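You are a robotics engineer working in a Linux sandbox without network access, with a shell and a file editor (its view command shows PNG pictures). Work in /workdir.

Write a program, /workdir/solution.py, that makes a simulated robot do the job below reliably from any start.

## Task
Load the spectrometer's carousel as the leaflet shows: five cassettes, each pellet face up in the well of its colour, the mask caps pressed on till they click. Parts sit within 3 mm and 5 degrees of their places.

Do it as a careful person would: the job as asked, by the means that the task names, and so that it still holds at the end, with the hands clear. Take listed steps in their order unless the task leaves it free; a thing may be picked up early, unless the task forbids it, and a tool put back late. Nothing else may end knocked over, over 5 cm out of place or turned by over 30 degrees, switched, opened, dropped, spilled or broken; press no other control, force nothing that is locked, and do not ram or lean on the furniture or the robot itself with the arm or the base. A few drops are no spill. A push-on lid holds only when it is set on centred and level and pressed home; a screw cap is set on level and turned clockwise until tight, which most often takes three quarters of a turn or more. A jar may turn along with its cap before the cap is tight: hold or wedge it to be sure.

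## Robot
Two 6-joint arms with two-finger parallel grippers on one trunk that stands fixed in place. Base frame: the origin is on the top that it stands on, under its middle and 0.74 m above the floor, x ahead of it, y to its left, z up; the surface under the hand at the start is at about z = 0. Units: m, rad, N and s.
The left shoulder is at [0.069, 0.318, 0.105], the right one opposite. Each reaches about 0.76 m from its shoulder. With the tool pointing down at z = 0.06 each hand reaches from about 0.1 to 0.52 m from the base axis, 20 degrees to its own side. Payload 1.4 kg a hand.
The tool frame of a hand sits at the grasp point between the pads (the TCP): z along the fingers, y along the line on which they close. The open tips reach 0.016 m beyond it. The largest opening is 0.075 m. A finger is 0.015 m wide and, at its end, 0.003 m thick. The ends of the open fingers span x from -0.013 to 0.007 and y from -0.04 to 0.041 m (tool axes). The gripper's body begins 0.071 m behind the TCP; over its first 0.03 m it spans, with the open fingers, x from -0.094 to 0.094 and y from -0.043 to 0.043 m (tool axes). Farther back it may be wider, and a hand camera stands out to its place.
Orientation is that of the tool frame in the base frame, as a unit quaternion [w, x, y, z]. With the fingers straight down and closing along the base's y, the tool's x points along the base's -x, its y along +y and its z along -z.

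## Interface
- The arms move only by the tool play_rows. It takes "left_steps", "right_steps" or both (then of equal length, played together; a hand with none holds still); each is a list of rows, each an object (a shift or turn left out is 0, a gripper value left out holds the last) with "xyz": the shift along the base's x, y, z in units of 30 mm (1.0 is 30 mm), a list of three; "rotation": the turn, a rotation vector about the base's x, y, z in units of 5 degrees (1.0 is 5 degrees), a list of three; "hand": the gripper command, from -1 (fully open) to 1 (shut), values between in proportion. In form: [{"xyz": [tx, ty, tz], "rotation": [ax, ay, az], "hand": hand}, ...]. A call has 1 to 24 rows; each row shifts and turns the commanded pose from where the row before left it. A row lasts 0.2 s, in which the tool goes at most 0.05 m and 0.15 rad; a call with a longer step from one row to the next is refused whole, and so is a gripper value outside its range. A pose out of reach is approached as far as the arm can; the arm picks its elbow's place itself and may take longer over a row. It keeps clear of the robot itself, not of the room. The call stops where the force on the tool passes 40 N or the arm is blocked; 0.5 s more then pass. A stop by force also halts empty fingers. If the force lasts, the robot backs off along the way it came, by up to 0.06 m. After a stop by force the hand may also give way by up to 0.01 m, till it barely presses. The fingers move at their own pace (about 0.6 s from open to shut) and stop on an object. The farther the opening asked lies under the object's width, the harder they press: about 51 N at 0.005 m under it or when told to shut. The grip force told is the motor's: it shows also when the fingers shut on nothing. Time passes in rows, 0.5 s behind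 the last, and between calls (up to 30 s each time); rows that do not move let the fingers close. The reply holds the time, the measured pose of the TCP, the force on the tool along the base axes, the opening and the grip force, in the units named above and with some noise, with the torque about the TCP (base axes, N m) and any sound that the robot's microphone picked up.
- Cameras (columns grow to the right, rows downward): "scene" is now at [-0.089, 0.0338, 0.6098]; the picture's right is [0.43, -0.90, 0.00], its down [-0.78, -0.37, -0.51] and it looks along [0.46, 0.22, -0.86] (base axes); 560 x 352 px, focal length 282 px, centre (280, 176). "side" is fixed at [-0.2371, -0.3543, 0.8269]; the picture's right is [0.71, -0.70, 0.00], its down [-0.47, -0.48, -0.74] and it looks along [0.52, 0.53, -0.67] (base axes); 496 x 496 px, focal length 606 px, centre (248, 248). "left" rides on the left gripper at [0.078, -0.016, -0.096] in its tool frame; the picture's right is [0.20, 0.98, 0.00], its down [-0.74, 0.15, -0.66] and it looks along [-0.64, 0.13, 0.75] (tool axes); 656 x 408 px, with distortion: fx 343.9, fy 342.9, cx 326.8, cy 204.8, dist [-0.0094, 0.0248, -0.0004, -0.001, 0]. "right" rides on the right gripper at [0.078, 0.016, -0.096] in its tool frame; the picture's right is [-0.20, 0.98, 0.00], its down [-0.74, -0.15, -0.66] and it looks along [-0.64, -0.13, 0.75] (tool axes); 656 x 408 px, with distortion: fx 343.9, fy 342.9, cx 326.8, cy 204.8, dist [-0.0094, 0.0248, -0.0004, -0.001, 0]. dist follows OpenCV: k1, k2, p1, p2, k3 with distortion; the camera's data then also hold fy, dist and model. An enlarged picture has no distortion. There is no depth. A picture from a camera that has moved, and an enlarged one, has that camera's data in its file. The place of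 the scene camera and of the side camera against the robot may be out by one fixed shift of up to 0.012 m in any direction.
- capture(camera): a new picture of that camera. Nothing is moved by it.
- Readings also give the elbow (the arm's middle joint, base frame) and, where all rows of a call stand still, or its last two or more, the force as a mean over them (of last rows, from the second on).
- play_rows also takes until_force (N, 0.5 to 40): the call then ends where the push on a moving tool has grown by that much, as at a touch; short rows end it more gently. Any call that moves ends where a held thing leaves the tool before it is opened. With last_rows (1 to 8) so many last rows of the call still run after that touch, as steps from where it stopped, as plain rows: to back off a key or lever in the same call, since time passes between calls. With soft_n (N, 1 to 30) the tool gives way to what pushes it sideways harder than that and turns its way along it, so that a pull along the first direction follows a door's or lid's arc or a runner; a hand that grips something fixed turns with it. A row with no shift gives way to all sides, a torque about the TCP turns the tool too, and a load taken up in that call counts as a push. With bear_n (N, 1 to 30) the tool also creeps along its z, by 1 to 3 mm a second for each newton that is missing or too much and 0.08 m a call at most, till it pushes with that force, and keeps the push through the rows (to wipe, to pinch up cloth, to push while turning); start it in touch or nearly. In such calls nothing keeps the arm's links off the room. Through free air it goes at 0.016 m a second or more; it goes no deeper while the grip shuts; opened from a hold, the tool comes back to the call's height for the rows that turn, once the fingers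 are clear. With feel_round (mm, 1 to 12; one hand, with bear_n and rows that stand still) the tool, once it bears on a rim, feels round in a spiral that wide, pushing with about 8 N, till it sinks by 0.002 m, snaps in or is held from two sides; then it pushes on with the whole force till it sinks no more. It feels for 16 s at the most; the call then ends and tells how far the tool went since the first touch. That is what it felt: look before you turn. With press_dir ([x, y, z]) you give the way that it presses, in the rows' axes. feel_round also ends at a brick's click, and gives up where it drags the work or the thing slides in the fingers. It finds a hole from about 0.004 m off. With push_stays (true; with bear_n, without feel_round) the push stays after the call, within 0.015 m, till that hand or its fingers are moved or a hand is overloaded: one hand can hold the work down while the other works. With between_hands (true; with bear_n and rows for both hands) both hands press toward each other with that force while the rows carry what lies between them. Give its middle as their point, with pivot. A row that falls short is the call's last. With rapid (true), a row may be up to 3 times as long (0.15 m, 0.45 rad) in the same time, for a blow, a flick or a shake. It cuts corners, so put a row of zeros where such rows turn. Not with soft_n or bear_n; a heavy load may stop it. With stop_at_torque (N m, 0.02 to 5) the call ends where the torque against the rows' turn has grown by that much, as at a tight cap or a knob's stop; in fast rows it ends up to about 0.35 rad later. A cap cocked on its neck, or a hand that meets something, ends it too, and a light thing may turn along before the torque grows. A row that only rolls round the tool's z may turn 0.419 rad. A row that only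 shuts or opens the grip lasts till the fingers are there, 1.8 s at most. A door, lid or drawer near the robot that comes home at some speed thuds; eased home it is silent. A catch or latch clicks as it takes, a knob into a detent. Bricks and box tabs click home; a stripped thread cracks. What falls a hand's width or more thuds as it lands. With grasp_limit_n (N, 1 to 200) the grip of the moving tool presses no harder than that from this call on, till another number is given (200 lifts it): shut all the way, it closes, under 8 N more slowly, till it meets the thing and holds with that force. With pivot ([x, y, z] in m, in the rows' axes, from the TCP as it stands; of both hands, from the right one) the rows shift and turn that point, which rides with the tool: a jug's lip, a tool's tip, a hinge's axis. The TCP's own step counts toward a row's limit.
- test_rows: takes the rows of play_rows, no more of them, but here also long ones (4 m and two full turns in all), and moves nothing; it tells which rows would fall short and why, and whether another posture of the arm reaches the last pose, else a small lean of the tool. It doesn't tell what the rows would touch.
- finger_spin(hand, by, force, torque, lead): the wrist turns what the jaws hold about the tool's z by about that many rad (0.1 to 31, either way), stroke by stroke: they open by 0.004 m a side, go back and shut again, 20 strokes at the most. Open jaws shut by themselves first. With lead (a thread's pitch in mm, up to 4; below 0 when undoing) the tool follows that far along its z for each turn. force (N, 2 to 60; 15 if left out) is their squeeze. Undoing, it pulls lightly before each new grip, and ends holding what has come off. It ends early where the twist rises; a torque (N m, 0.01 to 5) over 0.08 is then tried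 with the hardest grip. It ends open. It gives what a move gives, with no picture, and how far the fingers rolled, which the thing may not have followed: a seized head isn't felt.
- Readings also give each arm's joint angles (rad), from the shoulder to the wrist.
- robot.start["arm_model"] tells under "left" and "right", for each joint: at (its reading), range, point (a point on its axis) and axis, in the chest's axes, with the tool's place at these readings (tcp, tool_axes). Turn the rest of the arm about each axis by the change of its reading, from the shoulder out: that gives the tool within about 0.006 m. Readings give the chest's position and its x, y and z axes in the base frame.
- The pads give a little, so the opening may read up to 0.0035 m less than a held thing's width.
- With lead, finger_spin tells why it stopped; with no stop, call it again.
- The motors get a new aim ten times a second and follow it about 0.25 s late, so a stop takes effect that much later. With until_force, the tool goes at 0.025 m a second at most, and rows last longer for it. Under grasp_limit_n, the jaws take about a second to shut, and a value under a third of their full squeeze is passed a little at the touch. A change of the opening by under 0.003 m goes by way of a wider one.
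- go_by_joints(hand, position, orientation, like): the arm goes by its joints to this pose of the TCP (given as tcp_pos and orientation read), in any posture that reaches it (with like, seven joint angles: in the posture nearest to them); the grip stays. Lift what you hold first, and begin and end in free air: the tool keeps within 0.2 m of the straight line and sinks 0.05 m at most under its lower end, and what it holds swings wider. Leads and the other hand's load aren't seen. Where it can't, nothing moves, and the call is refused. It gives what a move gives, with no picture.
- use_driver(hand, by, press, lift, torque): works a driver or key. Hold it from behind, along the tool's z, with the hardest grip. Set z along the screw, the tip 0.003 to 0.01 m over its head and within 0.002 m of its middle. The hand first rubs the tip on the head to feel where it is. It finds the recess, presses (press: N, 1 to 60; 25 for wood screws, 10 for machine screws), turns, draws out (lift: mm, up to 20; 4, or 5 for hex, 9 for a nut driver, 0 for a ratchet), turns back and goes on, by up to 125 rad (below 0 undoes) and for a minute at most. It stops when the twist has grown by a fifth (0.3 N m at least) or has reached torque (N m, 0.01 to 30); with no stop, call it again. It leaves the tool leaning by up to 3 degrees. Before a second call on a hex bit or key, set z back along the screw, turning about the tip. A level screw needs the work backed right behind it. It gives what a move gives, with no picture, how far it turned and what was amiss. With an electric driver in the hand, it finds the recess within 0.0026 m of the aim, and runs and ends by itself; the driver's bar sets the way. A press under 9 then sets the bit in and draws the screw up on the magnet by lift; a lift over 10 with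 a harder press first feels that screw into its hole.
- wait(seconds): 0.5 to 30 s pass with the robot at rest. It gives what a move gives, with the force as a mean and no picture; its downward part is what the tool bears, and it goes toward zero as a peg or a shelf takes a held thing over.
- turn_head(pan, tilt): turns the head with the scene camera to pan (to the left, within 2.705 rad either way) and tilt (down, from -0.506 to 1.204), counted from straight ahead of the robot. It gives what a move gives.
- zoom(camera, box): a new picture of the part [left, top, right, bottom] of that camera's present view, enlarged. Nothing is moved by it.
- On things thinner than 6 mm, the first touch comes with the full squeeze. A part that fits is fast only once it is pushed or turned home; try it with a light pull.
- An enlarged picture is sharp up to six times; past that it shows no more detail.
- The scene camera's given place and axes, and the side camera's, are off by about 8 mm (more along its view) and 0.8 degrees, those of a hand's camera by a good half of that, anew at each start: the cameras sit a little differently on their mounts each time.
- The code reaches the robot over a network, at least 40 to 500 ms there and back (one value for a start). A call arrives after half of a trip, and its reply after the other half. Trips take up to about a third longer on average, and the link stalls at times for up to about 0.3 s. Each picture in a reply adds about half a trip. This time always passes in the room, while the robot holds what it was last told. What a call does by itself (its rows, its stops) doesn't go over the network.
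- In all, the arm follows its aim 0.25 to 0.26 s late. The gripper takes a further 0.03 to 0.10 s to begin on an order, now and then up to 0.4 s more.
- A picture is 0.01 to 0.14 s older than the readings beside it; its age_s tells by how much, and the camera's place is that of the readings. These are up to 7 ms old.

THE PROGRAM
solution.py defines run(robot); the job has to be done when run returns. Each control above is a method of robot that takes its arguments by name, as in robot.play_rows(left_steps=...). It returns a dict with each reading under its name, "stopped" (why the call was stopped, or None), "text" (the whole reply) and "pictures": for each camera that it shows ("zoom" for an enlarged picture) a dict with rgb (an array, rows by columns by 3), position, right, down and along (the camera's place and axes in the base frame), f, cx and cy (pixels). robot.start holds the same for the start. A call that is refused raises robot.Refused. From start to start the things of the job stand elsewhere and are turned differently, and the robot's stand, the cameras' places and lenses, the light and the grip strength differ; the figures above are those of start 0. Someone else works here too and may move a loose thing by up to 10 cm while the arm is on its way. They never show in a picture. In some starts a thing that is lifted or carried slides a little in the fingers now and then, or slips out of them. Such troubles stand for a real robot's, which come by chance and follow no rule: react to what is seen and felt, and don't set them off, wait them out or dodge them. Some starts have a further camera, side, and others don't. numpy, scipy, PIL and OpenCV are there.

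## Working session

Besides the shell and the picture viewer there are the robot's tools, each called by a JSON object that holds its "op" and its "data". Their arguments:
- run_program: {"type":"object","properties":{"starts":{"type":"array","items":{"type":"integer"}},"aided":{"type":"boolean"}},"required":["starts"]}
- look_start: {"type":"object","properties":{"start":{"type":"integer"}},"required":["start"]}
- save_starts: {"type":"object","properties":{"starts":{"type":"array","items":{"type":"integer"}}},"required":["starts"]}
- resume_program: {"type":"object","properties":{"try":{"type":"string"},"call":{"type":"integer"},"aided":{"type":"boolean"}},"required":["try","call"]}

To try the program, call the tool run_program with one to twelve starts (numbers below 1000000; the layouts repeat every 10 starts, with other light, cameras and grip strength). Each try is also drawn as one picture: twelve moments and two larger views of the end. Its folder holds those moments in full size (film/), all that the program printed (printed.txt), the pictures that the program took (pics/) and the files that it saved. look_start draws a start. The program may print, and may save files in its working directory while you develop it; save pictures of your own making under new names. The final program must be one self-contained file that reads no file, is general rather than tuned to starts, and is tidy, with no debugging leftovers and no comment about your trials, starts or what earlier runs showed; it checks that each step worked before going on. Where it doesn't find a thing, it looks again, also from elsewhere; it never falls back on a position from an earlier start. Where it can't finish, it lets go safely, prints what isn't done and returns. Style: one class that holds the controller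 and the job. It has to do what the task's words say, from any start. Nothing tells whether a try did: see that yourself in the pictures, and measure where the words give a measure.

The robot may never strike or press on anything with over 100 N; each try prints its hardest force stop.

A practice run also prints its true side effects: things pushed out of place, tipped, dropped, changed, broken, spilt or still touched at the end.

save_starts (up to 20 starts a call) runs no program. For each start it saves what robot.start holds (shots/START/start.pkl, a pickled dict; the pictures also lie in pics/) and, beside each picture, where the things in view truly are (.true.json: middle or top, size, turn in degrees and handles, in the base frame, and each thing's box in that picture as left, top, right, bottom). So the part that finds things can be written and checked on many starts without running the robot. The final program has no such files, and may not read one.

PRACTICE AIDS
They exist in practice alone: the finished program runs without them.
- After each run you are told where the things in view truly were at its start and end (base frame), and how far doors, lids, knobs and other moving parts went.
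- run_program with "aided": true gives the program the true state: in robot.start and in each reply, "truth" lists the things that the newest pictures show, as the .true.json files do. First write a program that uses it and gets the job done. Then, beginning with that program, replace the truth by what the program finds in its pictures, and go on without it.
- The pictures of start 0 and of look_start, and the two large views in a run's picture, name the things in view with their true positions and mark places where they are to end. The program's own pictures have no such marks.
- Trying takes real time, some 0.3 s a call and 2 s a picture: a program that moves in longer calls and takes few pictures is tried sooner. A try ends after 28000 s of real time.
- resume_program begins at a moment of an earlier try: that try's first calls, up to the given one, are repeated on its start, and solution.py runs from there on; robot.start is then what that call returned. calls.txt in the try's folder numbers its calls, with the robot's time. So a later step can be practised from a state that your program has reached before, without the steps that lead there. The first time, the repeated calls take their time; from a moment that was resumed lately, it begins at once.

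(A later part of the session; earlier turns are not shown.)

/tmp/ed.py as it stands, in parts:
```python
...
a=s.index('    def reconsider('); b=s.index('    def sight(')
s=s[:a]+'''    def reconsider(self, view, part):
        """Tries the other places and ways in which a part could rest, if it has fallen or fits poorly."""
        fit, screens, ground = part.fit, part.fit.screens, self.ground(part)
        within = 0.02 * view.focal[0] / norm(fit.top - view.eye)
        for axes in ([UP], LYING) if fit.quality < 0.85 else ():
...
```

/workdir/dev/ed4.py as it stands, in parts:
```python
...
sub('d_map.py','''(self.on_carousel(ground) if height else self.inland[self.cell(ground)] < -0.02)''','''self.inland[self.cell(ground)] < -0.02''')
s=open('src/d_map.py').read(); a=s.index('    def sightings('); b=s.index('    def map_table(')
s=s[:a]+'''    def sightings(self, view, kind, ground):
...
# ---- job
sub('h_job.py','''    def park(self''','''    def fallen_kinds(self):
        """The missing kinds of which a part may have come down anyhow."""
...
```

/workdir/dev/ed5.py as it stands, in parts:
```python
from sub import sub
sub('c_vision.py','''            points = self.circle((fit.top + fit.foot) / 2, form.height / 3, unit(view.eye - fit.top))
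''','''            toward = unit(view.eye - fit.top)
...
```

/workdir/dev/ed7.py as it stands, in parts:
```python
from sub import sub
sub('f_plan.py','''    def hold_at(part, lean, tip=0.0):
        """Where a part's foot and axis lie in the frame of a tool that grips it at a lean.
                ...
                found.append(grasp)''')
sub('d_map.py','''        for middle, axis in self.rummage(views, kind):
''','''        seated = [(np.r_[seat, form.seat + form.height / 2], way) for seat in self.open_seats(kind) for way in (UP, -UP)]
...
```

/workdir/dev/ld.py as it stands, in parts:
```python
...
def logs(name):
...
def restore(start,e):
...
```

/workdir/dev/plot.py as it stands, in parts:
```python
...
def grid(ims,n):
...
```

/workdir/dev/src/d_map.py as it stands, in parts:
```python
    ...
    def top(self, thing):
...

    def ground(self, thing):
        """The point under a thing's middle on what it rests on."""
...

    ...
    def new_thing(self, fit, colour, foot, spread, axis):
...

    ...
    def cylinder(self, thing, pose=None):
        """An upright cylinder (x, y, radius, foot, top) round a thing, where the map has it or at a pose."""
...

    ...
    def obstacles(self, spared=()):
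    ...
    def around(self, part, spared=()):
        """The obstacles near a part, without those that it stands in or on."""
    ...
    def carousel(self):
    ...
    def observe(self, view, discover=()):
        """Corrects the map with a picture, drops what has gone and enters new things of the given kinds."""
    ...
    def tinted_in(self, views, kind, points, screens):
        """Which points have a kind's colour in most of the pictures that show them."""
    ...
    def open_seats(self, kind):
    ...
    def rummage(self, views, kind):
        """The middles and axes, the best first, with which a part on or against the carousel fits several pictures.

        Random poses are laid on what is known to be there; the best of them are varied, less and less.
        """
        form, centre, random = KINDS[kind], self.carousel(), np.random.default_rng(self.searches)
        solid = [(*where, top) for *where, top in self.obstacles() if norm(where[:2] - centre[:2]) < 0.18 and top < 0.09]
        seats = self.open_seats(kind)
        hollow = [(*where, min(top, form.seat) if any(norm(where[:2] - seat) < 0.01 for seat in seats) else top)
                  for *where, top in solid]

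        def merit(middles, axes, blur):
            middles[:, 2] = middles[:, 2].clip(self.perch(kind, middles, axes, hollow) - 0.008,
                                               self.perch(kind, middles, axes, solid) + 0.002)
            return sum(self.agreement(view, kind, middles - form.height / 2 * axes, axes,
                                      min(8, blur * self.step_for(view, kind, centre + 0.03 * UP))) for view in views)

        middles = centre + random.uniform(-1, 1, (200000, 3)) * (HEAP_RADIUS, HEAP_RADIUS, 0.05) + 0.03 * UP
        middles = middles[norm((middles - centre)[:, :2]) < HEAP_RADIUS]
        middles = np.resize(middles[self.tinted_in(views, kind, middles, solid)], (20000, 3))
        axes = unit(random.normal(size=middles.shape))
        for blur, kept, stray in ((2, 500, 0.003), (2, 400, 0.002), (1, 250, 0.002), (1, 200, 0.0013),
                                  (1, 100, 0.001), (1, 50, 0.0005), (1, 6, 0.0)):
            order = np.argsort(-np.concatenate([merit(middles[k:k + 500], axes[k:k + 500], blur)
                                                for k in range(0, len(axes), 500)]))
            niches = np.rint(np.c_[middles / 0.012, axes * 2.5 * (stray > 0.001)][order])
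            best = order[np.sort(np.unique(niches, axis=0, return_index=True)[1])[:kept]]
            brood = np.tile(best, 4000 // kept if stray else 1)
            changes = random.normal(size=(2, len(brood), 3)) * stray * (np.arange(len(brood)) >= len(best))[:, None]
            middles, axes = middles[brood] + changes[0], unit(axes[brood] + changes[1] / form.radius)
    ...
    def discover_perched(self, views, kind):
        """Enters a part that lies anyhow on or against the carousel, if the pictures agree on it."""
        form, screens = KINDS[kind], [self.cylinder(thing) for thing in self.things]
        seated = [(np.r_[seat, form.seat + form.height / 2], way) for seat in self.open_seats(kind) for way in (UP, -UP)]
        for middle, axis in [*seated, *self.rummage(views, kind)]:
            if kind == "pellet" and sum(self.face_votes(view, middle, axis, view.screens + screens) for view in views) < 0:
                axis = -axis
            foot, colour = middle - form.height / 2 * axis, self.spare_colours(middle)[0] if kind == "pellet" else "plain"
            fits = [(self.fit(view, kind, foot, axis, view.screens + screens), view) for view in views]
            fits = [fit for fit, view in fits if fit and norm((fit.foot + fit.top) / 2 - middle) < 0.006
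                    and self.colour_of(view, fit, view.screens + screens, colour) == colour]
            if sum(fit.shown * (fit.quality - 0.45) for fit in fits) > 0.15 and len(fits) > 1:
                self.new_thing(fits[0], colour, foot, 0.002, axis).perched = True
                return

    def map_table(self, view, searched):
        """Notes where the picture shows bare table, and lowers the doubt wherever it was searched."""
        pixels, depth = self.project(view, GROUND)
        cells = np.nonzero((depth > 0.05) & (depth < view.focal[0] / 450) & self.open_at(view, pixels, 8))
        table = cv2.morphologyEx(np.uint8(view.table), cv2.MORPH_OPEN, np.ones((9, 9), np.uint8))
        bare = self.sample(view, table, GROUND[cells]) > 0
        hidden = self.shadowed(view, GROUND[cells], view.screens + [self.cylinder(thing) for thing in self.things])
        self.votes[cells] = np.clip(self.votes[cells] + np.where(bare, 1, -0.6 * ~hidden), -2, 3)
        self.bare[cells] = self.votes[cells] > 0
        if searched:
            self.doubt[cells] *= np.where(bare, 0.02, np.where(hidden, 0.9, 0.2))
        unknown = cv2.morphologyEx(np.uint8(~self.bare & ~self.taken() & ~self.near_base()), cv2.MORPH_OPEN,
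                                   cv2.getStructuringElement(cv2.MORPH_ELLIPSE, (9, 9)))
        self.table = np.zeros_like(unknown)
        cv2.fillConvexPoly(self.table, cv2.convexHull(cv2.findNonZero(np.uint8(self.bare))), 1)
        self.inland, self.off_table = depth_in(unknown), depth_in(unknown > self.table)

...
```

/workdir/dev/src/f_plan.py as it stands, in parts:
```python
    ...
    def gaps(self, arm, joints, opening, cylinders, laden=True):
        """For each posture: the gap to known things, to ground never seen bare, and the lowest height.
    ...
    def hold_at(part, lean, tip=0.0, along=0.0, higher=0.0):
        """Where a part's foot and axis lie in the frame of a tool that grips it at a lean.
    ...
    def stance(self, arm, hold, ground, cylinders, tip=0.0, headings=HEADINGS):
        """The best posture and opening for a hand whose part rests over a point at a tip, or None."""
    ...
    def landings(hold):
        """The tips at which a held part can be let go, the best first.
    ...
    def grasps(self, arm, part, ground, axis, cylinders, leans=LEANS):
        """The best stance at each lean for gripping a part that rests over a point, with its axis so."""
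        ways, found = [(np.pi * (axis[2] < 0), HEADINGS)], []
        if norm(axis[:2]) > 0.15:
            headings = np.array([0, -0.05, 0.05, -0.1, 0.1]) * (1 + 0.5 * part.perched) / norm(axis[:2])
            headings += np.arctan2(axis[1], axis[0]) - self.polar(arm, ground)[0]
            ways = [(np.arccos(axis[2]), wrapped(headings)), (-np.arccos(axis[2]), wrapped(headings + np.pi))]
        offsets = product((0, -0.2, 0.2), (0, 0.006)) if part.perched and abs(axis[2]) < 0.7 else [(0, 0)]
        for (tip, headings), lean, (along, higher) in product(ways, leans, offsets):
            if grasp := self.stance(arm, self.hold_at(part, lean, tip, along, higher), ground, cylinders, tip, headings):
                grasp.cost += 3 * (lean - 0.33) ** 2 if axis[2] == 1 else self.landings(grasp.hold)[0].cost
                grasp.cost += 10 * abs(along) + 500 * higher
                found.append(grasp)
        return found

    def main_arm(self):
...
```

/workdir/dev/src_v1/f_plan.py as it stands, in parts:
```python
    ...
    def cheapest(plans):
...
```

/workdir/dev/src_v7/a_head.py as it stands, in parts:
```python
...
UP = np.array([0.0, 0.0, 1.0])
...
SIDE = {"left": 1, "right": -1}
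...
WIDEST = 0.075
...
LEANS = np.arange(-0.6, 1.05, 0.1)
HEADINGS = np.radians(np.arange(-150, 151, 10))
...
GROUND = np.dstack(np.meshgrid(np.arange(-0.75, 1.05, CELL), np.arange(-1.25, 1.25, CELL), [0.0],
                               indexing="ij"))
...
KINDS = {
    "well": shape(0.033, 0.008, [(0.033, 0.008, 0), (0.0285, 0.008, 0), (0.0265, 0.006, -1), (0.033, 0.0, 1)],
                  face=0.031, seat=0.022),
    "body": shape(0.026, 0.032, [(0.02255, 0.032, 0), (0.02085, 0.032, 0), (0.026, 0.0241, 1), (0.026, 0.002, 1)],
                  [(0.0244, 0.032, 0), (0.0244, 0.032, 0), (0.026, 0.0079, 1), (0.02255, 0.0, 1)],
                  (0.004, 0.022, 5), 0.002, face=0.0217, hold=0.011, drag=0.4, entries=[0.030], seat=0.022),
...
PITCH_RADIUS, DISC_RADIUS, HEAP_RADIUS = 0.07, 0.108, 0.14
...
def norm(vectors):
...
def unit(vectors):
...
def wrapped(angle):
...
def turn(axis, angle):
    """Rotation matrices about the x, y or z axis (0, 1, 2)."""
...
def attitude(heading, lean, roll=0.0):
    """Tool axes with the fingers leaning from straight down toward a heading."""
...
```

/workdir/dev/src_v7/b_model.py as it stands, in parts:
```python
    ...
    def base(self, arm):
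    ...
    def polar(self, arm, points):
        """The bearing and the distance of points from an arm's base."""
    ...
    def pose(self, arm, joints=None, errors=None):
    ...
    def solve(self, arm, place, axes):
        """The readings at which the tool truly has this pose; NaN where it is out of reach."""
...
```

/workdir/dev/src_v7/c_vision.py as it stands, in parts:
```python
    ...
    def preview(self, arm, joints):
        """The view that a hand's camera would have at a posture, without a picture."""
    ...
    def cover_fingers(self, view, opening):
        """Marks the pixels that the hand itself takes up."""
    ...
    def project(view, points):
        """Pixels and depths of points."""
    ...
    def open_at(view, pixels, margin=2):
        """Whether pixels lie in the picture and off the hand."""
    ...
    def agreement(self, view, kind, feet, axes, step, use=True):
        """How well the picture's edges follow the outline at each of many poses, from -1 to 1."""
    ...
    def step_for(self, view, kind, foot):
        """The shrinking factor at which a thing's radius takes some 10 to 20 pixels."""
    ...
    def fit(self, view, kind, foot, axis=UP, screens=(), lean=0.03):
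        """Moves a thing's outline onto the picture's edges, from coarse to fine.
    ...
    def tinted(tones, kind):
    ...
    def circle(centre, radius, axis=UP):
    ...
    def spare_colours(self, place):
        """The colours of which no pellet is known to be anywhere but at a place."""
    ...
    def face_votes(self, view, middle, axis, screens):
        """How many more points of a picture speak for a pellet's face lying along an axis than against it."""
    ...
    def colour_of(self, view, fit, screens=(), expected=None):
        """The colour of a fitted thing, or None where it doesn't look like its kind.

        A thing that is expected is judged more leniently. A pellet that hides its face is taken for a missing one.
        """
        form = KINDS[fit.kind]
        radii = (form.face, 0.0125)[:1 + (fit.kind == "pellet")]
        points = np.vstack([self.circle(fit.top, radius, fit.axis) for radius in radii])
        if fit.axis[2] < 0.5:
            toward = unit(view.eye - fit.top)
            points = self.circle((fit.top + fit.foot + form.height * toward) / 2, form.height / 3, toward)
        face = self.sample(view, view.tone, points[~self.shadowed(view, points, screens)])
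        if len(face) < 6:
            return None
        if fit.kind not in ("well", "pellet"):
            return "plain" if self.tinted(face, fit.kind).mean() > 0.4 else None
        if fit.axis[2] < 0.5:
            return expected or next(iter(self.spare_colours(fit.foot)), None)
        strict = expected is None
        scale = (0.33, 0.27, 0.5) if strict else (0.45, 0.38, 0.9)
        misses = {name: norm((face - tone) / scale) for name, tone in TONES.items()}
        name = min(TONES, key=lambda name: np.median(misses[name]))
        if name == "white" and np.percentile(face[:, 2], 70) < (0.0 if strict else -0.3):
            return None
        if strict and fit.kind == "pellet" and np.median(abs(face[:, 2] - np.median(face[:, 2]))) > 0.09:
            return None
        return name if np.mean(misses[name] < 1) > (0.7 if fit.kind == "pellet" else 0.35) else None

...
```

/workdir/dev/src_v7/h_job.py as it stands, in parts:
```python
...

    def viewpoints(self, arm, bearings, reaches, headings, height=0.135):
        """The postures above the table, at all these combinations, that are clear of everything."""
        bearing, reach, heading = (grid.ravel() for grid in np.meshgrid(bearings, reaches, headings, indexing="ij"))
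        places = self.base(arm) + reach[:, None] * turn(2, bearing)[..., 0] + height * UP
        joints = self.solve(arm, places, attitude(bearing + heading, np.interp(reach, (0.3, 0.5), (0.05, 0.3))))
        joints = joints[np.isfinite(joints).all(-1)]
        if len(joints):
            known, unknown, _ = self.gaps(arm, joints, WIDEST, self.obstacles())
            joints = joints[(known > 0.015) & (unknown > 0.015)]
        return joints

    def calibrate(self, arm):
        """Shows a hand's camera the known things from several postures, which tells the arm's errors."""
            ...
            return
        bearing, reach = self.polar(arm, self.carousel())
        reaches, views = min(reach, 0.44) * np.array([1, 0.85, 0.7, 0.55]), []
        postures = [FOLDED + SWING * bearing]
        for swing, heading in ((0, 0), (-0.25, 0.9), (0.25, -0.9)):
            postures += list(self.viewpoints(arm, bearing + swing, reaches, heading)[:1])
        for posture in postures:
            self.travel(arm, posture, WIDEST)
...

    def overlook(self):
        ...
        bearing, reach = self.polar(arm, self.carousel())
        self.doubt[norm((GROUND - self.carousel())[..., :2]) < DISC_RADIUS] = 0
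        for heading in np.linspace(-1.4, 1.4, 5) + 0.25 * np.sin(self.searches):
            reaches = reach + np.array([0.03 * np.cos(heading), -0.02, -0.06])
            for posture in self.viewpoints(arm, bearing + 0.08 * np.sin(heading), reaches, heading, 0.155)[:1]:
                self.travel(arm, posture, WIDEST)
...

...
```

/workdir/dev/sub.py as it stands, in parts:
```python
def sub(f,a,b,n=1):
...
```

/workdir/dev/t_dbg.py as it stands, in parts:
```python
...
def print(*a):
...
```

```bash
cd /workdir/dev; export OMP_NUM_THREADS=1 OPENBLAS_NUM_THREADS=1; cat > u7.py <<'E'
from ld import *
start,E=logs('041_start96'); V=[]
for k in (51,52,53,54,55):
    L,v=restore(start,E[k-1]); L.observe(v); V.append(v)
L.held=dict.fromkeys(SIDE); f=KINDS['support']; a=unit(np.array([-.99,.02,.12])); m=np.array([379.7,251.1,43.5])/1e3
p=L.new_thing(Record(kind='support'),'plain',m-f.height/2*a,.002,a); p.perched=True
print([(np.array(c)*1e3).round() for c in L.around(p) if np.hypot(c[0]-m[0],c[1]-m[1])<.08])
cyl=L.around(p); g=L.ground(p); R=[]
for sign in (1,-1):
  for lean in LEANS:
    for along in (0,-.2,.2,-.3,.3):
      for hi in (0,.006):
        tip=sign*np.arccos(a[2]); hold=L.hold_at(p,lean,tip,along,hi); H=np.arctan2(a[1],a[0])+np.pi*(sign<0)+np.arange(-.3,.31,.075)
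        axes=attitude(H,hold.lean-tip); J=L.solve('left',m-axes@(hold.foot+f.height/2*hold.axis),axes); ok=np.isfinite(J).all(1)
        if ok.any():
            kn=L.gaps('left',J[ok],2*(f.radius+.0035),cyl,False)[0]; R.append((kn.max()*1e3,sign,lean,along,hi,np.arange(-.3,.31,.075)[ok][kn.argmax()]))
for r in sorted(R,reverse=True)[:12]: print(np.round(r,3).tolist())
E
python3 u7.py; python3 u6.py 041_start91 041_start97 041_start99 2>&1 | cut -c1-190
```

```text
[array([362., 274., 108.,   0.,  22.]), array([362., 274.,  20.,   0.,  32.]), array([362., 174.,  26.,   0.,  12.]), array([431., 263.,  33.,  22.,  30.]), array([373., 205.,  33.,  22.,  30.]), array([431., 262.,  26.,  22.,  54.]), array([372., 204.,  26.,  22.,  54.]), array([430., 263.,  19.,  26.,  65.])]
[3.657, -1.0, 0.9, 0.3, 0.006, -0.3]
[3.374, -1.0, 1.0, 0.3, 0.006, -0.3]
[2.668, -1.0, 0.8, 0.3, 0.006, -0.3]
[1.76, -1.0, 0.8, 0.2, 0.006, -0.3]
[1.571, -1.0, 0.7, 0.3, 0.006, -0.3]
[1.217, -1.0, 0.9, 0.2, 0.006, -0.3]
[1.102, -1.0, 0.7, 0.2, 0.006, -0.3]
[1.019, -1.0, -0.2, -0.3, 0.006, 0.3]
[0.75, -1.0, 1.0, 0.2, 0.006, -0.3]
[0.696, -1.0, 0.8, -0.3, 0.006, 0.3]
[0.573, -1.0, -0.1, -0.3, 0.006, 0.3]
[0.432, -1.0, 0.7, -0.3, 0.006, 0.3]
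041_start91 [443 v58]   perched support in 5 views: [] 12s
   truth [(array([504., 189.,  46.]), 0), (array([466., 265.,  46.]), 0), (array([446., 133.,  46.]), 0), (array([445., 190.,  45.]), 91)]
   [385.5 242.9  45.5] tilt 0 score 0.00 -- | -- | -- | q0.50 s0.80 d9 - | q0.57 s0.75 d9 -
   [385.5 242.9  45.5] tilt 180 score 0.00 -- | -- | -- | q0.53 s0.75 d11 - | q0.51 s0.74 d10 -
   [372.6 161.6  45.5] tilt 0 score 0.00 q0.41 s0.75 d7 - | -- | -- | -- | --
   [372.6 161.6  45.5] tilt 180 score 0.00 q0.55 s0.80 d12 - | -- | -- | -- | --
   [437.7 184.1  52.4] tilt 140 score -0.40 q0.24 s1.00 d2 p | q0.28 s0.78 d6 p | q0.37 s0.76 d5 p | q0.29 s0.86 d6 p | q0.42 s0.29 d3 -
   [438.2 184.   51.9] tilt 138 score -0.36 q0.23 s1.00 d2 p | q0.35 s0.78 d8 p | q0.39 s0.75 d5 p | q0.33 s0.87 d2 p | q0.45 s0.27 d2 -
041_start91 [479 v65]   perched support in 5 views: ['support[438.4 162.9]~[0.4 0.9 0. ] z 24 axis [38. 93.  0.]'] 18s
   truth [(array([504., 189.,  46.]), 0), (array([466., 265.,  46.]), 0), (array([446., 133.,  46.]), 0), (array([445., 190.,  45.]), 91)]
   [385.4 242.9  45.5] tilt 0 score 0.00 -- | -- | -- | q0.94 s0.15 d3 - | q0.54 s0.79 d9 -
   [385.4 242.9  45.5] tilt 180 score 0.00 -- | -- | -- | q0.60 s0.14 d2 - | q0.51 s0.76 d9 -
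   [372.5 161.6  45.5] tilt 0 score 0.00 q0.61 s0.79 d9 - | q0.42 s0.75 d9 - | -- | -- | --
   [372.5 161.6  45.5] tilt 180 score 0.00 q0.60 s0.80 d10 - | q0.49 s0.77 d13 - | -- | -- | --
   [445.8 180.9  43.4] tilt 90 score 0.44 q0.65 s0.85 d8 p | q0.83 s0.49 d4 p | q0.88 s0.30 d14 p | q0.67 s0.50 d1 p | q1.00 s0.26 d3 p
   [437.2 184.7  52.8] tilt 46 score -0.36 q0.26 s1.00 d3 p | q0.41 s1.00 d3 p | q0.39 s0.79 d7 p | q0.34 s0.79 d1 p | q0.38 s0.60 d3 p
041_start97 [698 v86]   perched cap in 5 views: [] 14s
   truth []
   [299.8 161.3  61.3] tilt 0 score 0.00 q0.50 s0.83 d10 - | -- | -- | -- | q0.40 s0.24 d1 -
   [299.8 161.3  61.3] tilt 180 score 0.00 q0.25 s0.88 d7 - | -- | -- | -- | q0.20 s0.34 d7 -
   [373.  123.6  61.3] tilt 0 score 0.00 q0.22 s0.98 d2 - | q0.27 s0.96 d3 - | q0.34 s0.63 d2 - | -- | --
   [373.  123.6  61.3] tilt 180 score 0.00 q0.09 s0.86 d4 - | q0.12 s0.76 d6 - | q0.17 s0.51 d5 - | -- | --
   [394.6 255.   61.3] tilt 0 score 0.00 -- | q0.48 s0.43 d6 - | q0.23 s0.59 d5 - | q0.30 s0.64 d7 - | q0.37 s0.96 d2 -
   [394.6 255.   61.3] tilt 180 score 0.00 -- | q0.10 s0.40 d3 - | q0.14 s0.85 d6 - | q0.13 s0.84 d7 - | q0.08 s0.82 d6 -
   [313.1 242.5  61.3] tilt 0 score 0.00 -- | -- | -- | q0.55 s0.75 d7 - | q0.36 s0.93 d4 -
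   [313.1 242.5  61.3] tilt 180 score 0.00 -- | -- | -- | q0.31 s0.60 d6 - | q0.23 s0.98 d2 -
   [419.1 181.9  85.5] tilt 7 score -0.58 q0.16 s0.97 d4 p | q0.22 s0.95 d9 p | q0.15 s0.98 d3 p | q0.23 s0.88 d10 p | q0.27 s0.57 d2 -
   [413.2 182.8  86. ] tilt 5 score -0.18 q0.27 s0.98 d5 p | q0.39 s0.98 d13 p | q0.76 s0.98 d28 p | q0.33 s0.93 d15 p | q0.22 s0.56 d3 -
041_start97 [756 v95]   perched cap in 5 views: ['cap[383.1  98.4]~[-0.4  0.9  0.3] z 39 axis [-36.  87.  33.]'] 13s
   truth [(array([375., 133.,  63.]), 0)]
   [299.8 161.4  61.3] tilt 0 score 0.00 q0.52 s0.95 d10 - | q0.53 s0.37 d5 - | -- | -- | --
   [299.8 161.4  61.3] tilt 180 score 0.00 q0.09 s0.77 d5 - | q0.23 s0.43 d3 - | -- | -- | --
   [372.9 123.6  61.3] tilt 0 score 1.20 q0.83 s0.98 d2 p | q0.85 s0.98 d2 p | q0.92 s0.93 d2 p | -- | --
   [372.9 123.6  61.3] tilt 180 score 0.39 q0.59 s0.98 d2 p | q0.57 s0.98 d2 p | q0.58 s0.93 d2 p | q0.52 s0.20 d1 - | --
   [394.6 255.   61.3] tilt 0 score 0.00 -- | -- | q0.32 s0.89 d4 - | q0.31 s0.57 d11 - | q0.13 s0.46 d4 -
   [394.6 255.   61.3] tilt 180 score 0.00 -- | q0.07 s0.14 d1 - | q0.11 s0.82 d3 - | q0.16 s0.84 d6 - | q0.09 s0.84 d5 -
   [313.2 242.5  61.3] tilt 0 score 0.00 -- | -- | -- | q0.34 s0.28 d2 - | q0.25 s0.54 d8 -
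   [313.2 242.5  61.3] tilt 180 score 0.00 -- | -- | -- | q0.33 s0.39 d2 - | q0.23 s0.93 d3 -
   [372.7 126.3  67.6] tilt 174 score 0.02 q0.47 s0.98 d5 p | q0.48 s0.97 d5 p | q0.43 s0.93 d4 p | q0.30 s0.19 d3 - | --
   [371.9 125.6  68.2] tilt 174 score 0.10 q0.50 s0.98 d5 p | q0.48 s0.98 d6 p | q0.47 s0.92 d4 p | q0.59 s0.21 d1 - | --
041_start99 [469 v64]   perched pellet in 5 views: [] 9s
   truth [(array([ 466., -263.,   68.]), 0), (array([ 504., -190.,   68.]), 0), (array([ 445., -132.,   68.]), 0), (array([ 438., -213.,   32.]), 180)]
   [ 374.3 -166.6   67.3] tilt 0 score 0.00 -- | -- | -- | q0.64 s0.44 d2 - | q0.63 s1.00 d14 -
   [ 374.3 -166.6   67.3] tilt 180 score 0.06 -- | -- | -- | q0.52 s0.37 d1 g | q0.50 s0.74 d3 g
   [ 386.7 -248.    67.3] tilt 0 score 0.00 q0.70 s1.00 d4 - | -- | -- | -- | --
   [ 386.7 -248.    67.3] tilt 180 score 0.05 q0.53 s0.67 d3 g | -- | -- | -- | --
   [ 500.4 -187.8   73.5] tilt 5 score 0.32 q0.65 s1.00 d4 - | q0.81 s1.00 d7 - | q0.89 s0.98 d7 o | q0.93 s1.00 d6 o | q0.62 s0.74 d5 o
   [ 465.4 -257.9   71.4] tilt 5 score 1.25 q0.88 s1.00 d2 w | q0.86 s1.00 d2 w | q0.86 s1.00 d3 w | -- | --
041_start99 [505 v71]   perched pellet in 5 views: ['green pellet[ 439.7 -211.7]~[ 0.1  0.2 -1. ] z 22 axis [  6.  23. -97.]'] 10s
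   truth [(array([ 466., -263.,   68.]), 0), (array([ 504., -190.,   68.]), 0), (array([ 445., -132.,   68.]), 0), (array([ 438., -213.,   32.]), 180)]
   [ 374.3 -166.6   67.3] tilt 0 score 0.00 -- | -- | -- | -- | q0.63 s1.00 d5 -
   [ 374.3 -166.6   67.3] tilt 180 score 0.00 -- | -- | -- | -- | q0.63 s1.00 d7 g
   [ 386.7 -248.    67.3] tilt 0 score 0.00 q0.58 s1.00 d4 - | q0.50 s0.74 d5 - | -- | -- | --
   [ 386.7 -248.    67.3] tilt 180 score 0.17 q0.63 s0.67 d3 g | q0.55 s0.54 d5 g | -- | -- | --
   [ 440.1 -210.5   31.2] tilt 14 score 0.68 q0.85 s0.47 d3 - | q0.81 s0.37 d2 w | q0.95 s0.33 d2 w | -- | q0.88 s0.44 d3 w
   [ 503.2 -188.    70.5] tilt 4 score 1.57 -- | q0.88 s1.00 d3 - | q0.81 s1.00 d3 - | q0.89 s0.98 d4 o | q0.80 s0.98 d3 o
```

```bash
cd /workdir/runs; sed -n '/DROP cap/,$p' 041_start97/trace.txt | grep -v "lookouts\|settle" | cut -c1-170 | head -60; cd ../dev;  python3 tv.py 041_start97 82 83 84 85 86 91
```

```text
[669 v81] DROP cap from [359.8 113.3 123.8] carousel [362.3 192.8  22. ]
[671 v81] RECOVER RuntimeError: the left arm stopped: dropped for practice
[672 v81] EXPLORE ['cap']
[672 v81] OVERLOOK
[678 v82]   look left seen 7 new [] lost [] missing ['cap']
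[678 v82]   after drop [226. 115.  15.] 0
[683 v83]   look left seen 3 new [] lost [] missing ['cap']
[688 v84]   look left seen 4 new [] lost [] missing ['cap']
[693 v85]   look left seen 5 new [] lost [] missing ['cap']
[698 v86]   look left seen 5 new [] lost [] missing ['cap']
[698 v86]   perched cap in 5 views: [] 14s
[698 v86] EXPLORE ['cap']
[704 v87]   look left seen 6 new [] lost [] missing ['cap']
[704 v87] EXPLORE ['cap']
[709 v88]   look left seen 2 new [] lost [] missing ['cap']
[709 v88] EXPLORE ['cap']
[709 v88] OVERLOOK
[714 v89]   look left seen 8 new ['cap[293.3  60.9]~[-0. -0. -1.]'] lost [] missing []
[714 v89] PICK left cap[224.3 107.6] cost 0.5 lean 0.40 open 69 q [-47. -14. 140.  32.   2.   2.]
[720 v90]   look left seen 5 new [] lost [] missing []
[720 v90]   sight [0. 0. 0.] q 0.96 truth[226. 115.  15.] tilt 0
[725 v90]   held w 53.4 foot err [0.9 0.  0.2]
[725 v90] INSERT cap orange well[372.9 123.6]
[727 v90]    !! stopped in row 14 (left hand): the held thing left the tool; the commanded pose is now the measured one | []
[727 v90]    ## play_rows ['stopped in row 14 (left hand): the held thing left the tool; the commanded pose is now the measured one']
[729 v90] RECOVER RuntimeError: the left arm stopped: stopped in row 14 (left hand): the held thing left the tool; the commanded pose is now the measured one
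[730 v90] EXPLORE ['cap']
[730 v90] OVERLOOK
[736 v91]   look left seen 6 new [] lost [] missing ['cap']
[741 v92]   look left seen 5 new [] lost [] missing ['cap']
[746 v93]   look left seen 4 new [] lost [] missing ['cap']
[751 v94]   look left seen 4 new [] lost [] missing ['cap']
[756 v95]   look left seen 5 new [] lost [] missing ['cap']
[756 v95]   perched cap in 5 views: ['cap[383.1  98.4]~[-0.4  0.9  0.3] z 39 axis [-36.  87.  33.]'] 13s
[756 v95] PICK left cap[383.1  98.4]~[-0.4  0.9  0.3] cost 4.5 lean 0.60 open 69 q [-22.   3. 116.  33.  21.  31.] ASIDE axis [-0.4  0.9  0.3]
[763 v96]   look left seen 2 new [] lost [] missing []
[763 v96]   sight [0. 0. 0.] q 0.59 truth[375. 133.  63.] tilt 0
[772 v96]   held w 53.4 foot err [ 1.1 -0.   0.6]
[772 v96] ASIDE
[772 v96]   spot [310. 380.   0.] axis [0. 0. 1.] fall 0.00 lean 0.63 0.3s
[778 v97]   look left seen 0 new [] lost [] missing []
[784 v98]   look left seen 0 new [] lost [] missing []
[784 v98] PICK left cap[310.9 377.6] cost 0.3 lean 0.40 open 69 q [ 19.  -9. 136.  31.   1.   2.]
[789 v99]   look left seen 2 new ['cap[305.5 363.4]~[0.2 1.  0. ]'] lost ['cap[310.9 377.6]'] missing []
[789 v99] RECOVER RuntimeError: a cap isn't where it was
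[789 v99] PICK left cap[305.5 363.4]~[0.2 1.  0. ] cost 5.1 lean 0.60 open 69 q [ 39.  33.  97.  79.  23. -34.] ASIDE axis [0.2 1.  0. ]
[794 v100]   look left seen 1 new [] lost [] missing []
[794 v100]   sight [-1.5 -0.6  0. ] q 0.85 truth[309. 387.  28.] tilt 90
[799 v100]   held w 53.6 foot err [-1.3 -0.  -0.3]
[799 v100] ASIDE
[799 v100]   spot [390. 430.   0.] axis [0. 0. 1.] fall 0.07 lean 0.90 2.8s
[804 v101]   look left seen 0 new [] lost [] missing []
[810 v102]   look left seen 1 new [] lost [] missing []
[810 v102] PICK left cap[293.   60.6]~[-0. -0. -1.] cost 17.9 lean 0.90 open 69 q [-64.   9. 126.  33. -49. -72.] ASIDE axis [-0. -0. -1.]
[815 v103]   look left seen 6 new [] lost [] missing []
[815 v103]   sight [ 0.1 -0.3  0. ] q 0.84 
[820 v103]   held w 53.6 foot err [-0.3  0.   0.9]
[820 v103] ASIDE
[820 v103]   spot [180.  30.   0.] axis [-1.  -0.3 -0. ] fall 0.08 lean 0.60 1.4s
[825 v104]   look left seen 1 new [] lost [] missing []
```

View /tmp/a.png

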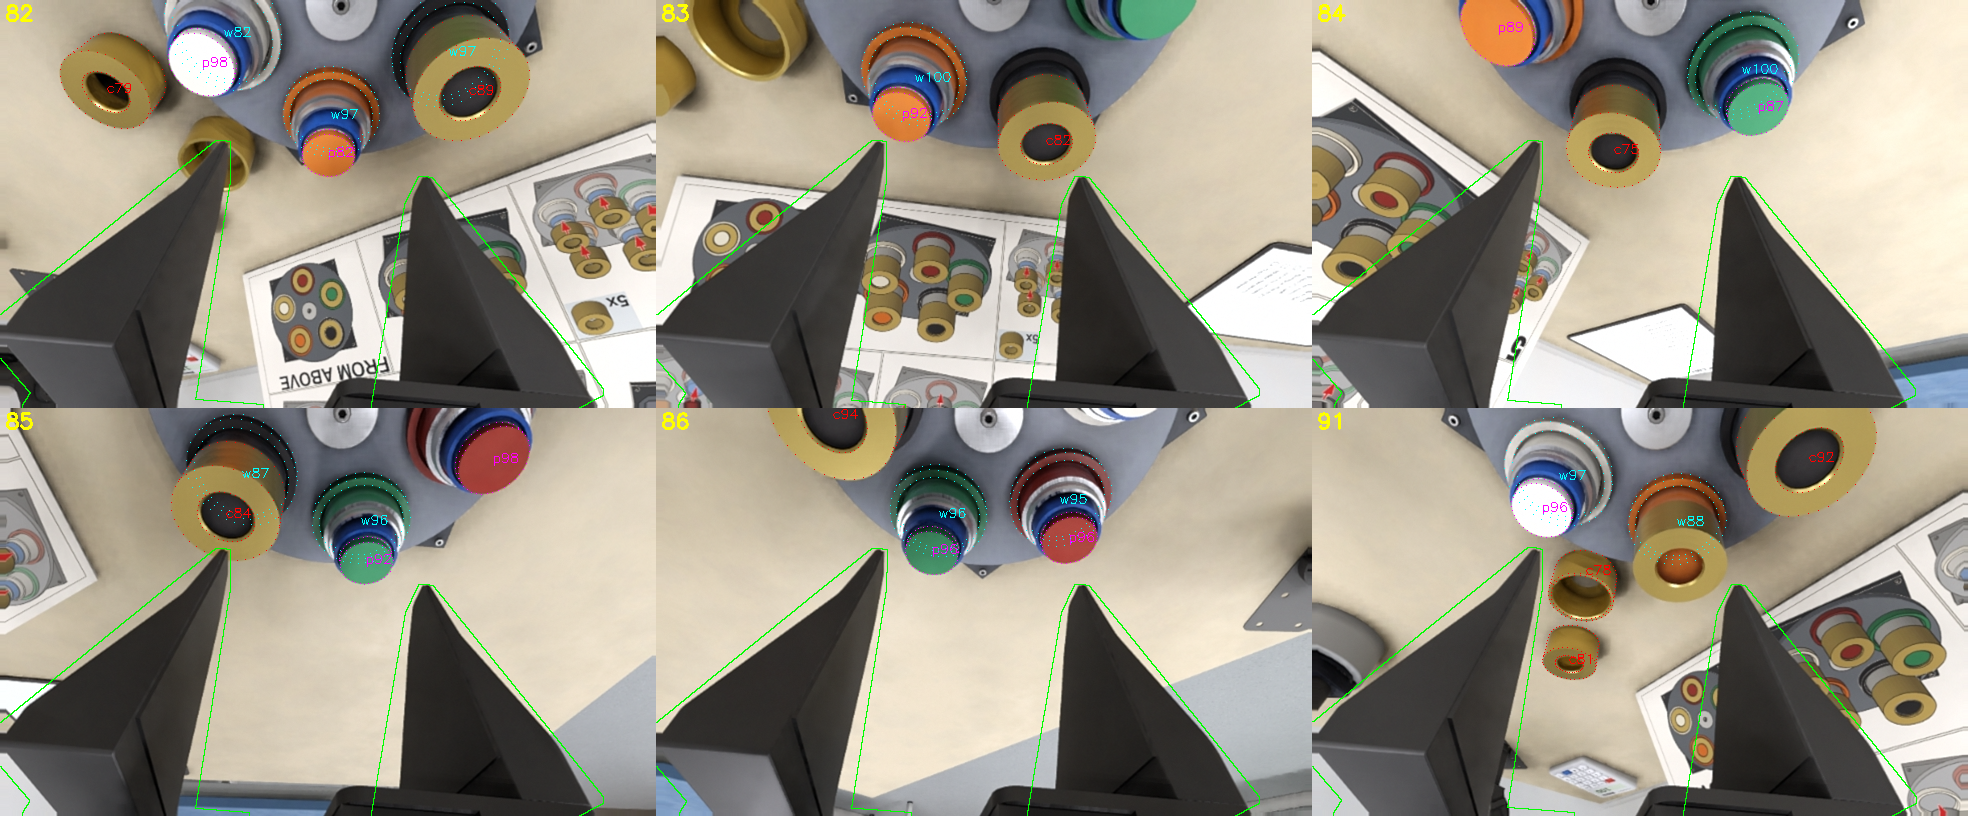

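```bash
cd /workdir/dev; export OMP_NUM_THREADS=1 OPENBLAS_NUM_THREADS=1; cat > ed8.py <<'E'
from sub import sub
sub('h_job.py','''    def viewpoints(self, arm, bearings, reaches, headings, height=0.135):
        """The postures above the table, at all these combinations, that are clear of everything."""
        bearing, reach, heading = (grid.ravel() for grid in np.meshgrid(bearings, reaches, headings, indexing="ij"))
        places = self.base(arm) + reach[:, None] * turn(2, bearing)[..., 0] + height * UP
        joints = self.solve(arm, places, attitude(bearing + heading, np.interp(reach, (0.3, 0.5), (0.05, 0.3))))
        joints = joints[np.isfinite(joints).all(-1)]
        if len(joints):
            known, unknown, _ = self.gaps(arm, joints, WIDEST, self.obstacles())
            joints = joints[(known > 0.015) & (unknown > 0.015)]
        return joints
''','''    def clear_postures(self, arm, places, axes):
        """The postures for those of some tool poses that are within reach and clear of everything."""
        joints = self.solve(arm, places, axes)
        joints = joints[np.isfinite(joints).all(-1)]
        if len(joints):
            known, unknown, _ = self.gaps(arm, joints, WIDEST, self.obstacles())
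            joints = joints[(known > 0.015) & (unknown > 0.015)]
        return joints

    def viewpoints(self, arm, bearings, reaches, headings):
        """Clear postures above the table, at all these combinations."""
        bearing, reach, heading = (grid.ravel() for grid in np.meshgrid(bearings, reaches, headings, indexing="ij"))
        places = self.base(arm) + reach[:, None] * turn(2, bearing)[..., 0] + 0.135 * UP
        return self.clear_postures(arm, places, attitude(bearing + heading, np.interp(reach, (0.3, 0.5), (0.05, 0.3))))

    def vantage(self, arm, heading):
        """The posture at a heading from which a hand's camera sees most of the carousel, or None."""
        def shown(posture):
            view = self.preview(arm, posture)
            self.cover_fingers(view, WIDEST)
            return self.open_at(view, self.project(view, self.circle(self.carousel() + 0.02 * UP, DISC_RADIUS))[0]).sum()

        back, lean = np.array(list(product((-0.04, 0.0, 0.04, 0.08, 0.12), (-0.4, -0.2, 0.0, 0.2)))).T
        places = self.carousel() + 0.13 * UP - np.outer(back, turn(2, heading)[:, 0])
        return max(self.clear_postures(arm, places, attitude(heading, lean)), key=shown, default=None)
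''')
sub('h_job.py','''        bearing, reach = self.polar(arm, self.carousel())
        self.doubt[norm((GROUND - self.carousel())[..., :2]) < DISC_RADIUS] = 0
        for heading in np.linspace(-1.4, 1.4, 5) + 0.25 * np.sin(self.searches):
            reaches = reach + np.array([0.03 * np.cos(heading), -0.02, -0.06])
            for posture in self.viewpoints(arm, bearing + 0.08 * np.sin(heading), reaches, heading, 0.155)[:1]:
''','''        self.doubt[norm((GROUND - self.carousel())[..., :2]) < DISC_RADIUS] = 0
        for heading in np.linspace(-1.4, 1.4, 5) + 0.25 * np.sin(self.searches) + self.polar(arm, self.carousel())[0]:
            if (posture := self.vantage(arm, heading)) is not None:
''')
sub('d_map.py','''        middles = middles[norm((middles - centre)[:, :2]) < HEAP_RADIUS]
        middles = np.resize(middles[self.tinted_in(views, kind, middles, solid)], (20000, 3))
        axes = unit(random.normal(size=middles.shape))
''','''        middles = middles[(norm((middles - centre)[:, :2]) < HEAP_RADIUS) & apart(middles)]
        middles = np.resize(middles[self.tinted_in(views, kind, middles, solid)], (20000, 3))
        axes = unit(random.normal(size=middles.shape) * random.choice([(1, 1, 1), (1, 1, 0.1), (1, 1, 8)], len(middles)))
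''')
sub('d_map.py','''        def merit(middles, axes, blur):
''','''        def apart(middles):
            return norm(middles[:, None] - np.reshape(twins, (-1, 3))).min(1, initial=1) > 0.9 * form.height

        def merit(middles, axes, blur):
''')
sub('d_map.py','''            return sum(self.agreement(view, kind, middles - form.height / 2 * axes, axes,
                                      min(8, blur * self.step_for(view, kind, centre + 0.03 * UP))) for view in views)
''','''            steps = [min(8, blur * self.step_for(view, kind, centre + 0.03 * UP)) for view in views]
            return apart(middles) * sum(self.agreement(view, kind, middles - form.height / 2 * axes, axes, step)
                                        for view, step in zip(views, steps))
''')
sub('d_map.py','''        seats = self.open_seats(kind)
''','''        seats = self.open_seats(kind)
        twins = [(self.foot(thing) + self.top(thing)) / 2 for thing in self.things if thing.kind == kind]
''')
import re
s=open('src/d_map.py').read(); a=s.index('        form, screens = KINDS[kind], [self.cylinder(thing) for thing in self.things]\n        seated'); b=s.index('    def map_table')
s=s[:a]+'''        form, screens, found = KINDS[kind], [self.cylinder(thing) for thing in self.things], []
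        seated = [(np.r_[seat, form.seat + form.height / 2], way) for seat in self.open_seats(kind) for way in (UP, -UP)]
        for middle, axis in [*seated, *self.rummage(views, kind)]:
            if kind == "pellet" and sum(self.face_votes(view, middle, axis, view.screens + screens) for view in views) < 0:
                axis = -axis
            foot, colour = middle - form.height / 2 * axis, self.spare_colours(middle)[0] if kind == "pellet" else "plain"
            fits = [(self.fit(view, kind, foot, axis, view.screens + screens), view) for view in views]
            fits = [fit for fit, view in fits if fit and norm((fit.foot + fit.top) / 2 - middle) < 0.006
                    and self.colour_of(view, fit, view.screens + screens, colour) == colour]
            evidence = sum(fit.shown * (fit.quality - 0.45) for fit in fits)
            if evidence > 0.3 and len(fits) > 1:
                found.append(Record(fit=fits[0], colour=colour, foot=foot, axis=axis, cost=-evidence))
        if best := cheapest(found):
            self.new_thing(best.fit, best.colour, best.foot, 0.002, best.axis).perched = True

'''+s[b:]
open('src/d_map.py','w').write(s)
sub('c_vision.py','''            return expected or next(iter(self.spare_colours(fit.foot)), None)
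''','''            colour = expected or next(iter(self.spare_colours(fit.foot)), None)
            return colour if self.tinted(face, "support").mean() < 0.6 else None
''')
sub('f_plan.py','''        ways, found = [(np.pi * (axis[2] < 0), HEADINGS)], []
        if norm(axis[:2]) > 0.15:
            headings = np.array([0, -0.05, 0.05, -0.1, 0.1]) * (1 + 0.5 * part.perched) / norm(axis[:2])
            headings += np.arctan2(axis[1], axis[0]) - self.polar(arm, ground)[0]
            ways = [(np.arccos(axis[2]), wrapped(headings)), (-np.arccos(axis[2]), wrapped(headings + np.pi))]
        offsets = product((0, -0.2, 0.2), (0, 0.006)) if part.perched and abs(axis[2]) < 0.7 else [(0, 0)]
        for (tip, headings), lean, (along, higher) in product(ways, leans, offsets):
            if grasp := self.stance(arm, self.hold_at(part, lean, tip, along, higher), ground, cylinders, tip, headings):
                grasp.cost += 3 * (lean - 0.33) ** 2 if axis[2] == 1 else self.landings(grasp.hold)[0].cost
                grasp.cost += 10 * abs(along) + 500 * higher
''','''        ways, found = [(np.pi * (axis[2] < 0), HEADINGS, 0)], []
        if norm(axis[:2]) > 0.15:
            ahead = np.arctan2(axis[1], axis[0]) - self.polar(arm, ground)[0]
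            skews = np.array([0, -0.5, 0.5, -1, 1]) / norm(axis[:2])
            ways = [(sign * np.arccos(axis[2]), wrapped(ahead + np.pi * (sign < 0) + skew * skews), skew - 0.1)
                    for sign in (1, -1) for skew in (0.1, 0.3)[:1 + part.perched]]
        offsets = product((0, -0.25, 0.25), (0, 0.006)) if part.perched and abs(axis[2]) < 0.7 else [(0, 0)]
        for (tip, headings, skew), lean, (along, higher) in product(ways, leans, offsets):
            if grasp := self.stance(arm, self.hold_at(part, lean, tip, along, higher), ground, cylinders, tip, headings):
                grasp.cost += 3 * (lean - 0.33) ** 2 if axis[2] == 1 else self.landings(grasp.hold)[0].cost
                grasp.cost += 15 * skew + 10 * abs(along) + 500 * higher
''')
E
python3 ed8.py; cat > u8.py <<'E'
from ld import *
ims=[]
for run,k in (('041_start97',86),('041_start99',64),('041_start90',61),('041_start91',58),('041_start95',58),('041_start96',55)):
    start,E=logs(run); L,v=restore(start,E[k-1]); L.held=dict.fromkeys(SIDE); arm=L.main_arm(); t=time.time(); R=[]
    for h in np.linspace(-1.4,1.4,5)+.2+L.polar(arm,L.carousel())[0]:
        p=L.vantage(arm,h)
        if p is None: R.append(None); continue
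        w=L.preview(arm,p); L.cover_fingers(w,WIDEST); pl,ax=L.pose(arm,p)
        R.append('%d/36 lean %.1f back %.0f el %.0f d%.0f'%(L.open_at(w,L.project(w,L.circle(L.carousel()+.02*UP,DISC_RADIUS))[0]).sum(),np.arcsin(ax[:2,2]@(np.cos(h),np.sin(h))),(L.carousel()-pl)[:2]@(np.cos(h),np.sin(h))*1e3,np.degrees(np.arcsin(unit(w.eye-L.carousel())[2])),norm(w.eye-L.carousel())*1e3))
    print(run,R,'%.1fs'%(time.time()-t))
E
python3 u8.py & python3 u5.py support:041_start96:51,52,53,54,55 support:041_start91:54,55,56,57,58 pellet:041_start99:60,61,62,63,64 cap:041_start97:91,92,93,94,95 body:041_start98:34,35,36,37,38 ; wait
```

```text
041_start97 ['28/36 lean -0.0 back 80 el 55 d273', '28/36 lean -0.0 back 80 el 55 d273', '28/36 lean -0.0 back 80 el 55 d273', '28/36 lean -0.0 back 80 el 55 d273', '28/36 lean 0.0 back 80 el 55 d273'] 0.2s
041_start99 ['29/36 lean -0.0 back 80 el 54 d276', '29/36 lean -0.0 back 80 el 54 d276', '29/36 lean -0.0 back 80 el 54 d276', '29/36 lean -0.0 back 80 el 54 d276', '25/36 lean -0.4 back 40 el 72 d261'] 0.2s
041_start90 ['28/36 lean -0.0 back 80 el 54 d271', '28/36 lean -0.0 back 80 el 54 d271', '28/36 lean -0.0 back 80 el 54 d271', '28/36 lean -0.0 back 80 el 54 d271', '28/36 lean 0.0 back 80 el 54 d271'] 0.2s
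041_start91 ['23/36 lean 0.2 back 40 el 56 d258', '29/36 lean 0.2 back 80 el 49 d283', '29/36 lean 0.2 back 80 el 49 d283', '29/36 lean 0.2 back 80 el 49 d283', '21/36 lean -0.4 back 80 el 65 d284'] 0.1s
041_start95 ['29/36 lean 0.2 back 120 el 44 d301', '29/36 lean -0.0 back 80 el 55 d277', '29/36 lean -0.0 back 80 el 55 d277', '29/36 lean -0.0 back 80 el 55 d277', '25/36 lean -0.4 back 40 el 73 d261'] 0.2s
041_start96 ['28/36 lean -0.0 back 80 el 55 d268', '28/36 lean -0.0 back 80 el 55 d268', '28/36 lean -0.0 back 80 el 55 d268', '28/36 lean -0.0 back 80 el 55 d268', '28/36 lean 0.0 back 80 el 55 d268'] 0.2s
support:041_start96:51,52,53,54,55 13.4s
   truth [(array([382., 250.,  43.]), 83)]
   [381.  250.5  41.3] tilt 84 az -179 q0.71 s0.95 d4 p | q0.70 s0.92 d4 p | q1.00 s0.28 d3 p | q1.00 s0.18 d1 p | --
   [381.2 251.1  42.1] tilt 84 az 179 q0.71 s0.95 d3 p | q0.69 s0.92 d3 p | q1.00 s0.28 d2 p | q0.95 s0.18 d1 p | --
   [377.9 251.5  43.6] tilt 100 az 0 q0.66 s0.96 d1 p | q0.61 s0.96 d1 p | q0.82 s0.36 d2 p | q1.00 s0.18 d2 p | --
   FOUND plain [381.  250.5  20. ] [-99.  -2.  10.] left cost 18.3 lean 0.90 hold lean -0.57 open 46 0.9s
support:041_start91:54,55,56,57,58 13.7s
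   truth [(array([445., 190.,  45.]), 91)]
   [445.7 181.3  43.9] tilt 93 az 66 q0.66 s0.97 d7 p | q0.91 s0.30 d6 p | q0.64 s0.36 d1 p | q0.73 s0.59 d0 p | q1.00 s0.12 d2 -
   [436.6 185.   51.3] tilt 39 az -21 q0.29 s1.00 d2 p | q0.39 s0.78 d7 p | q0.40 s0.75 d5 p | q0.30 s0.86 d7 p | q0.39 s0.29 d2 -
   [437.3 186.5  50.9] tilt 157 az 144 q0.19 s1.00 d6 p | q0.27 s0.76 d6 p | q0.37 s0.56 d3 p | q0.38 s0.87 d3 p | q0.43 s0.33 d1 p
   FOUND plain [445.7 181.3  23.5] [41. 91. -5.] left cost 14.1 lean 1.00 hold lean -0.62 open 46 3.4s
pellet:041_start99:60,61,62,63,64 10.9s
   truth [(array([ 438., -213.,   32.]), 180)]
   [ 499.1 -188.7   74.5] tilt 3 az -39 q0.65 s1.00 d3 - | q0.84 s1.00 d6 - | q0.95 s1.00 d7 o | q0.95 s1.00 d7 o | q0.23 s0.77 d1 o
   [ 438.6 -209.5   36.3] tilt 148 az -38 q0.77 s0.61 d9 g | q0.90 s0.51 d4 - | q0.81 s0.28 d3 - | -- | --
   [ 437.2 -204.4   44.3] tilt 37 az -160 q0.54 s0.91 d5 w | q0.74 s0.40 d2 w | q0.61 s0.40 d5 w | q0.50 s0.39 d4 - | q0.44 s0.47 d1 -
cap:041_start97:91,92,93,94,95 15.8s
   truth []
   [370.8 128.2  65.3] tilt 9 az -71 q0.51 s0.98 d3 p | q0.51 s0.98 d4 p | q0.55 s0.91 d3 p | q0.87 s0.15 d3 p | --
   [370.6 128.3  66.2] tilt 6 az -86 q0.83 s0.98 d5 p | q0.82 s0.98 d5 p | q0.55 s0.91 d4 p | q0.93 s0.14 d3 p | --
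   [378.2 110.5  68.7] tilt 72 az 113 q0.60 s0.73 d6 p | q0.61 s0.68 d4 p | q0.56 s0.76 d6 p | q0.93 s0.15 d12 p | --
   FOUND plain [372.9 123.6  46. ] [  0.   0. 100.] left cost 4.3 lean 0.40 hold lean 0.40 open 69 0.3s
body:041_start98:34,35,36,37,38 15.9s
   truth []
   [407.5 191.2  63.1] tilt 177 az -179 q0.18 s0.61 d7 p | q0.43 s0.97 d13 p | q0.63 s0.97 d9 p | q0.67 s0.97 d9 p | q0.25 s0.96 d2 p
   [362.7 146.4  62.2] tilt 2 az 101 q0.49 s0.97 d5 p | q0.58 s0.97 d2 p | q0.51 s0.97 d4 p | q0.19 s0.45 d4 p | --
   [417.4 190.3  65.6] tilt 24 az 167 q0.17 s0.56 d6 p | q0.59 s0.81 d16 p | q0.57 s0.86 d3 p | q0.49 s0.91 d8 p | q0.30 s0.90 d6 p
   FOUND plain [295.8 167.2  22. ] [  0.   0. 100.] left cost 4.3 lean 0.30 hold lean 0.30 open 66 0.4s
```

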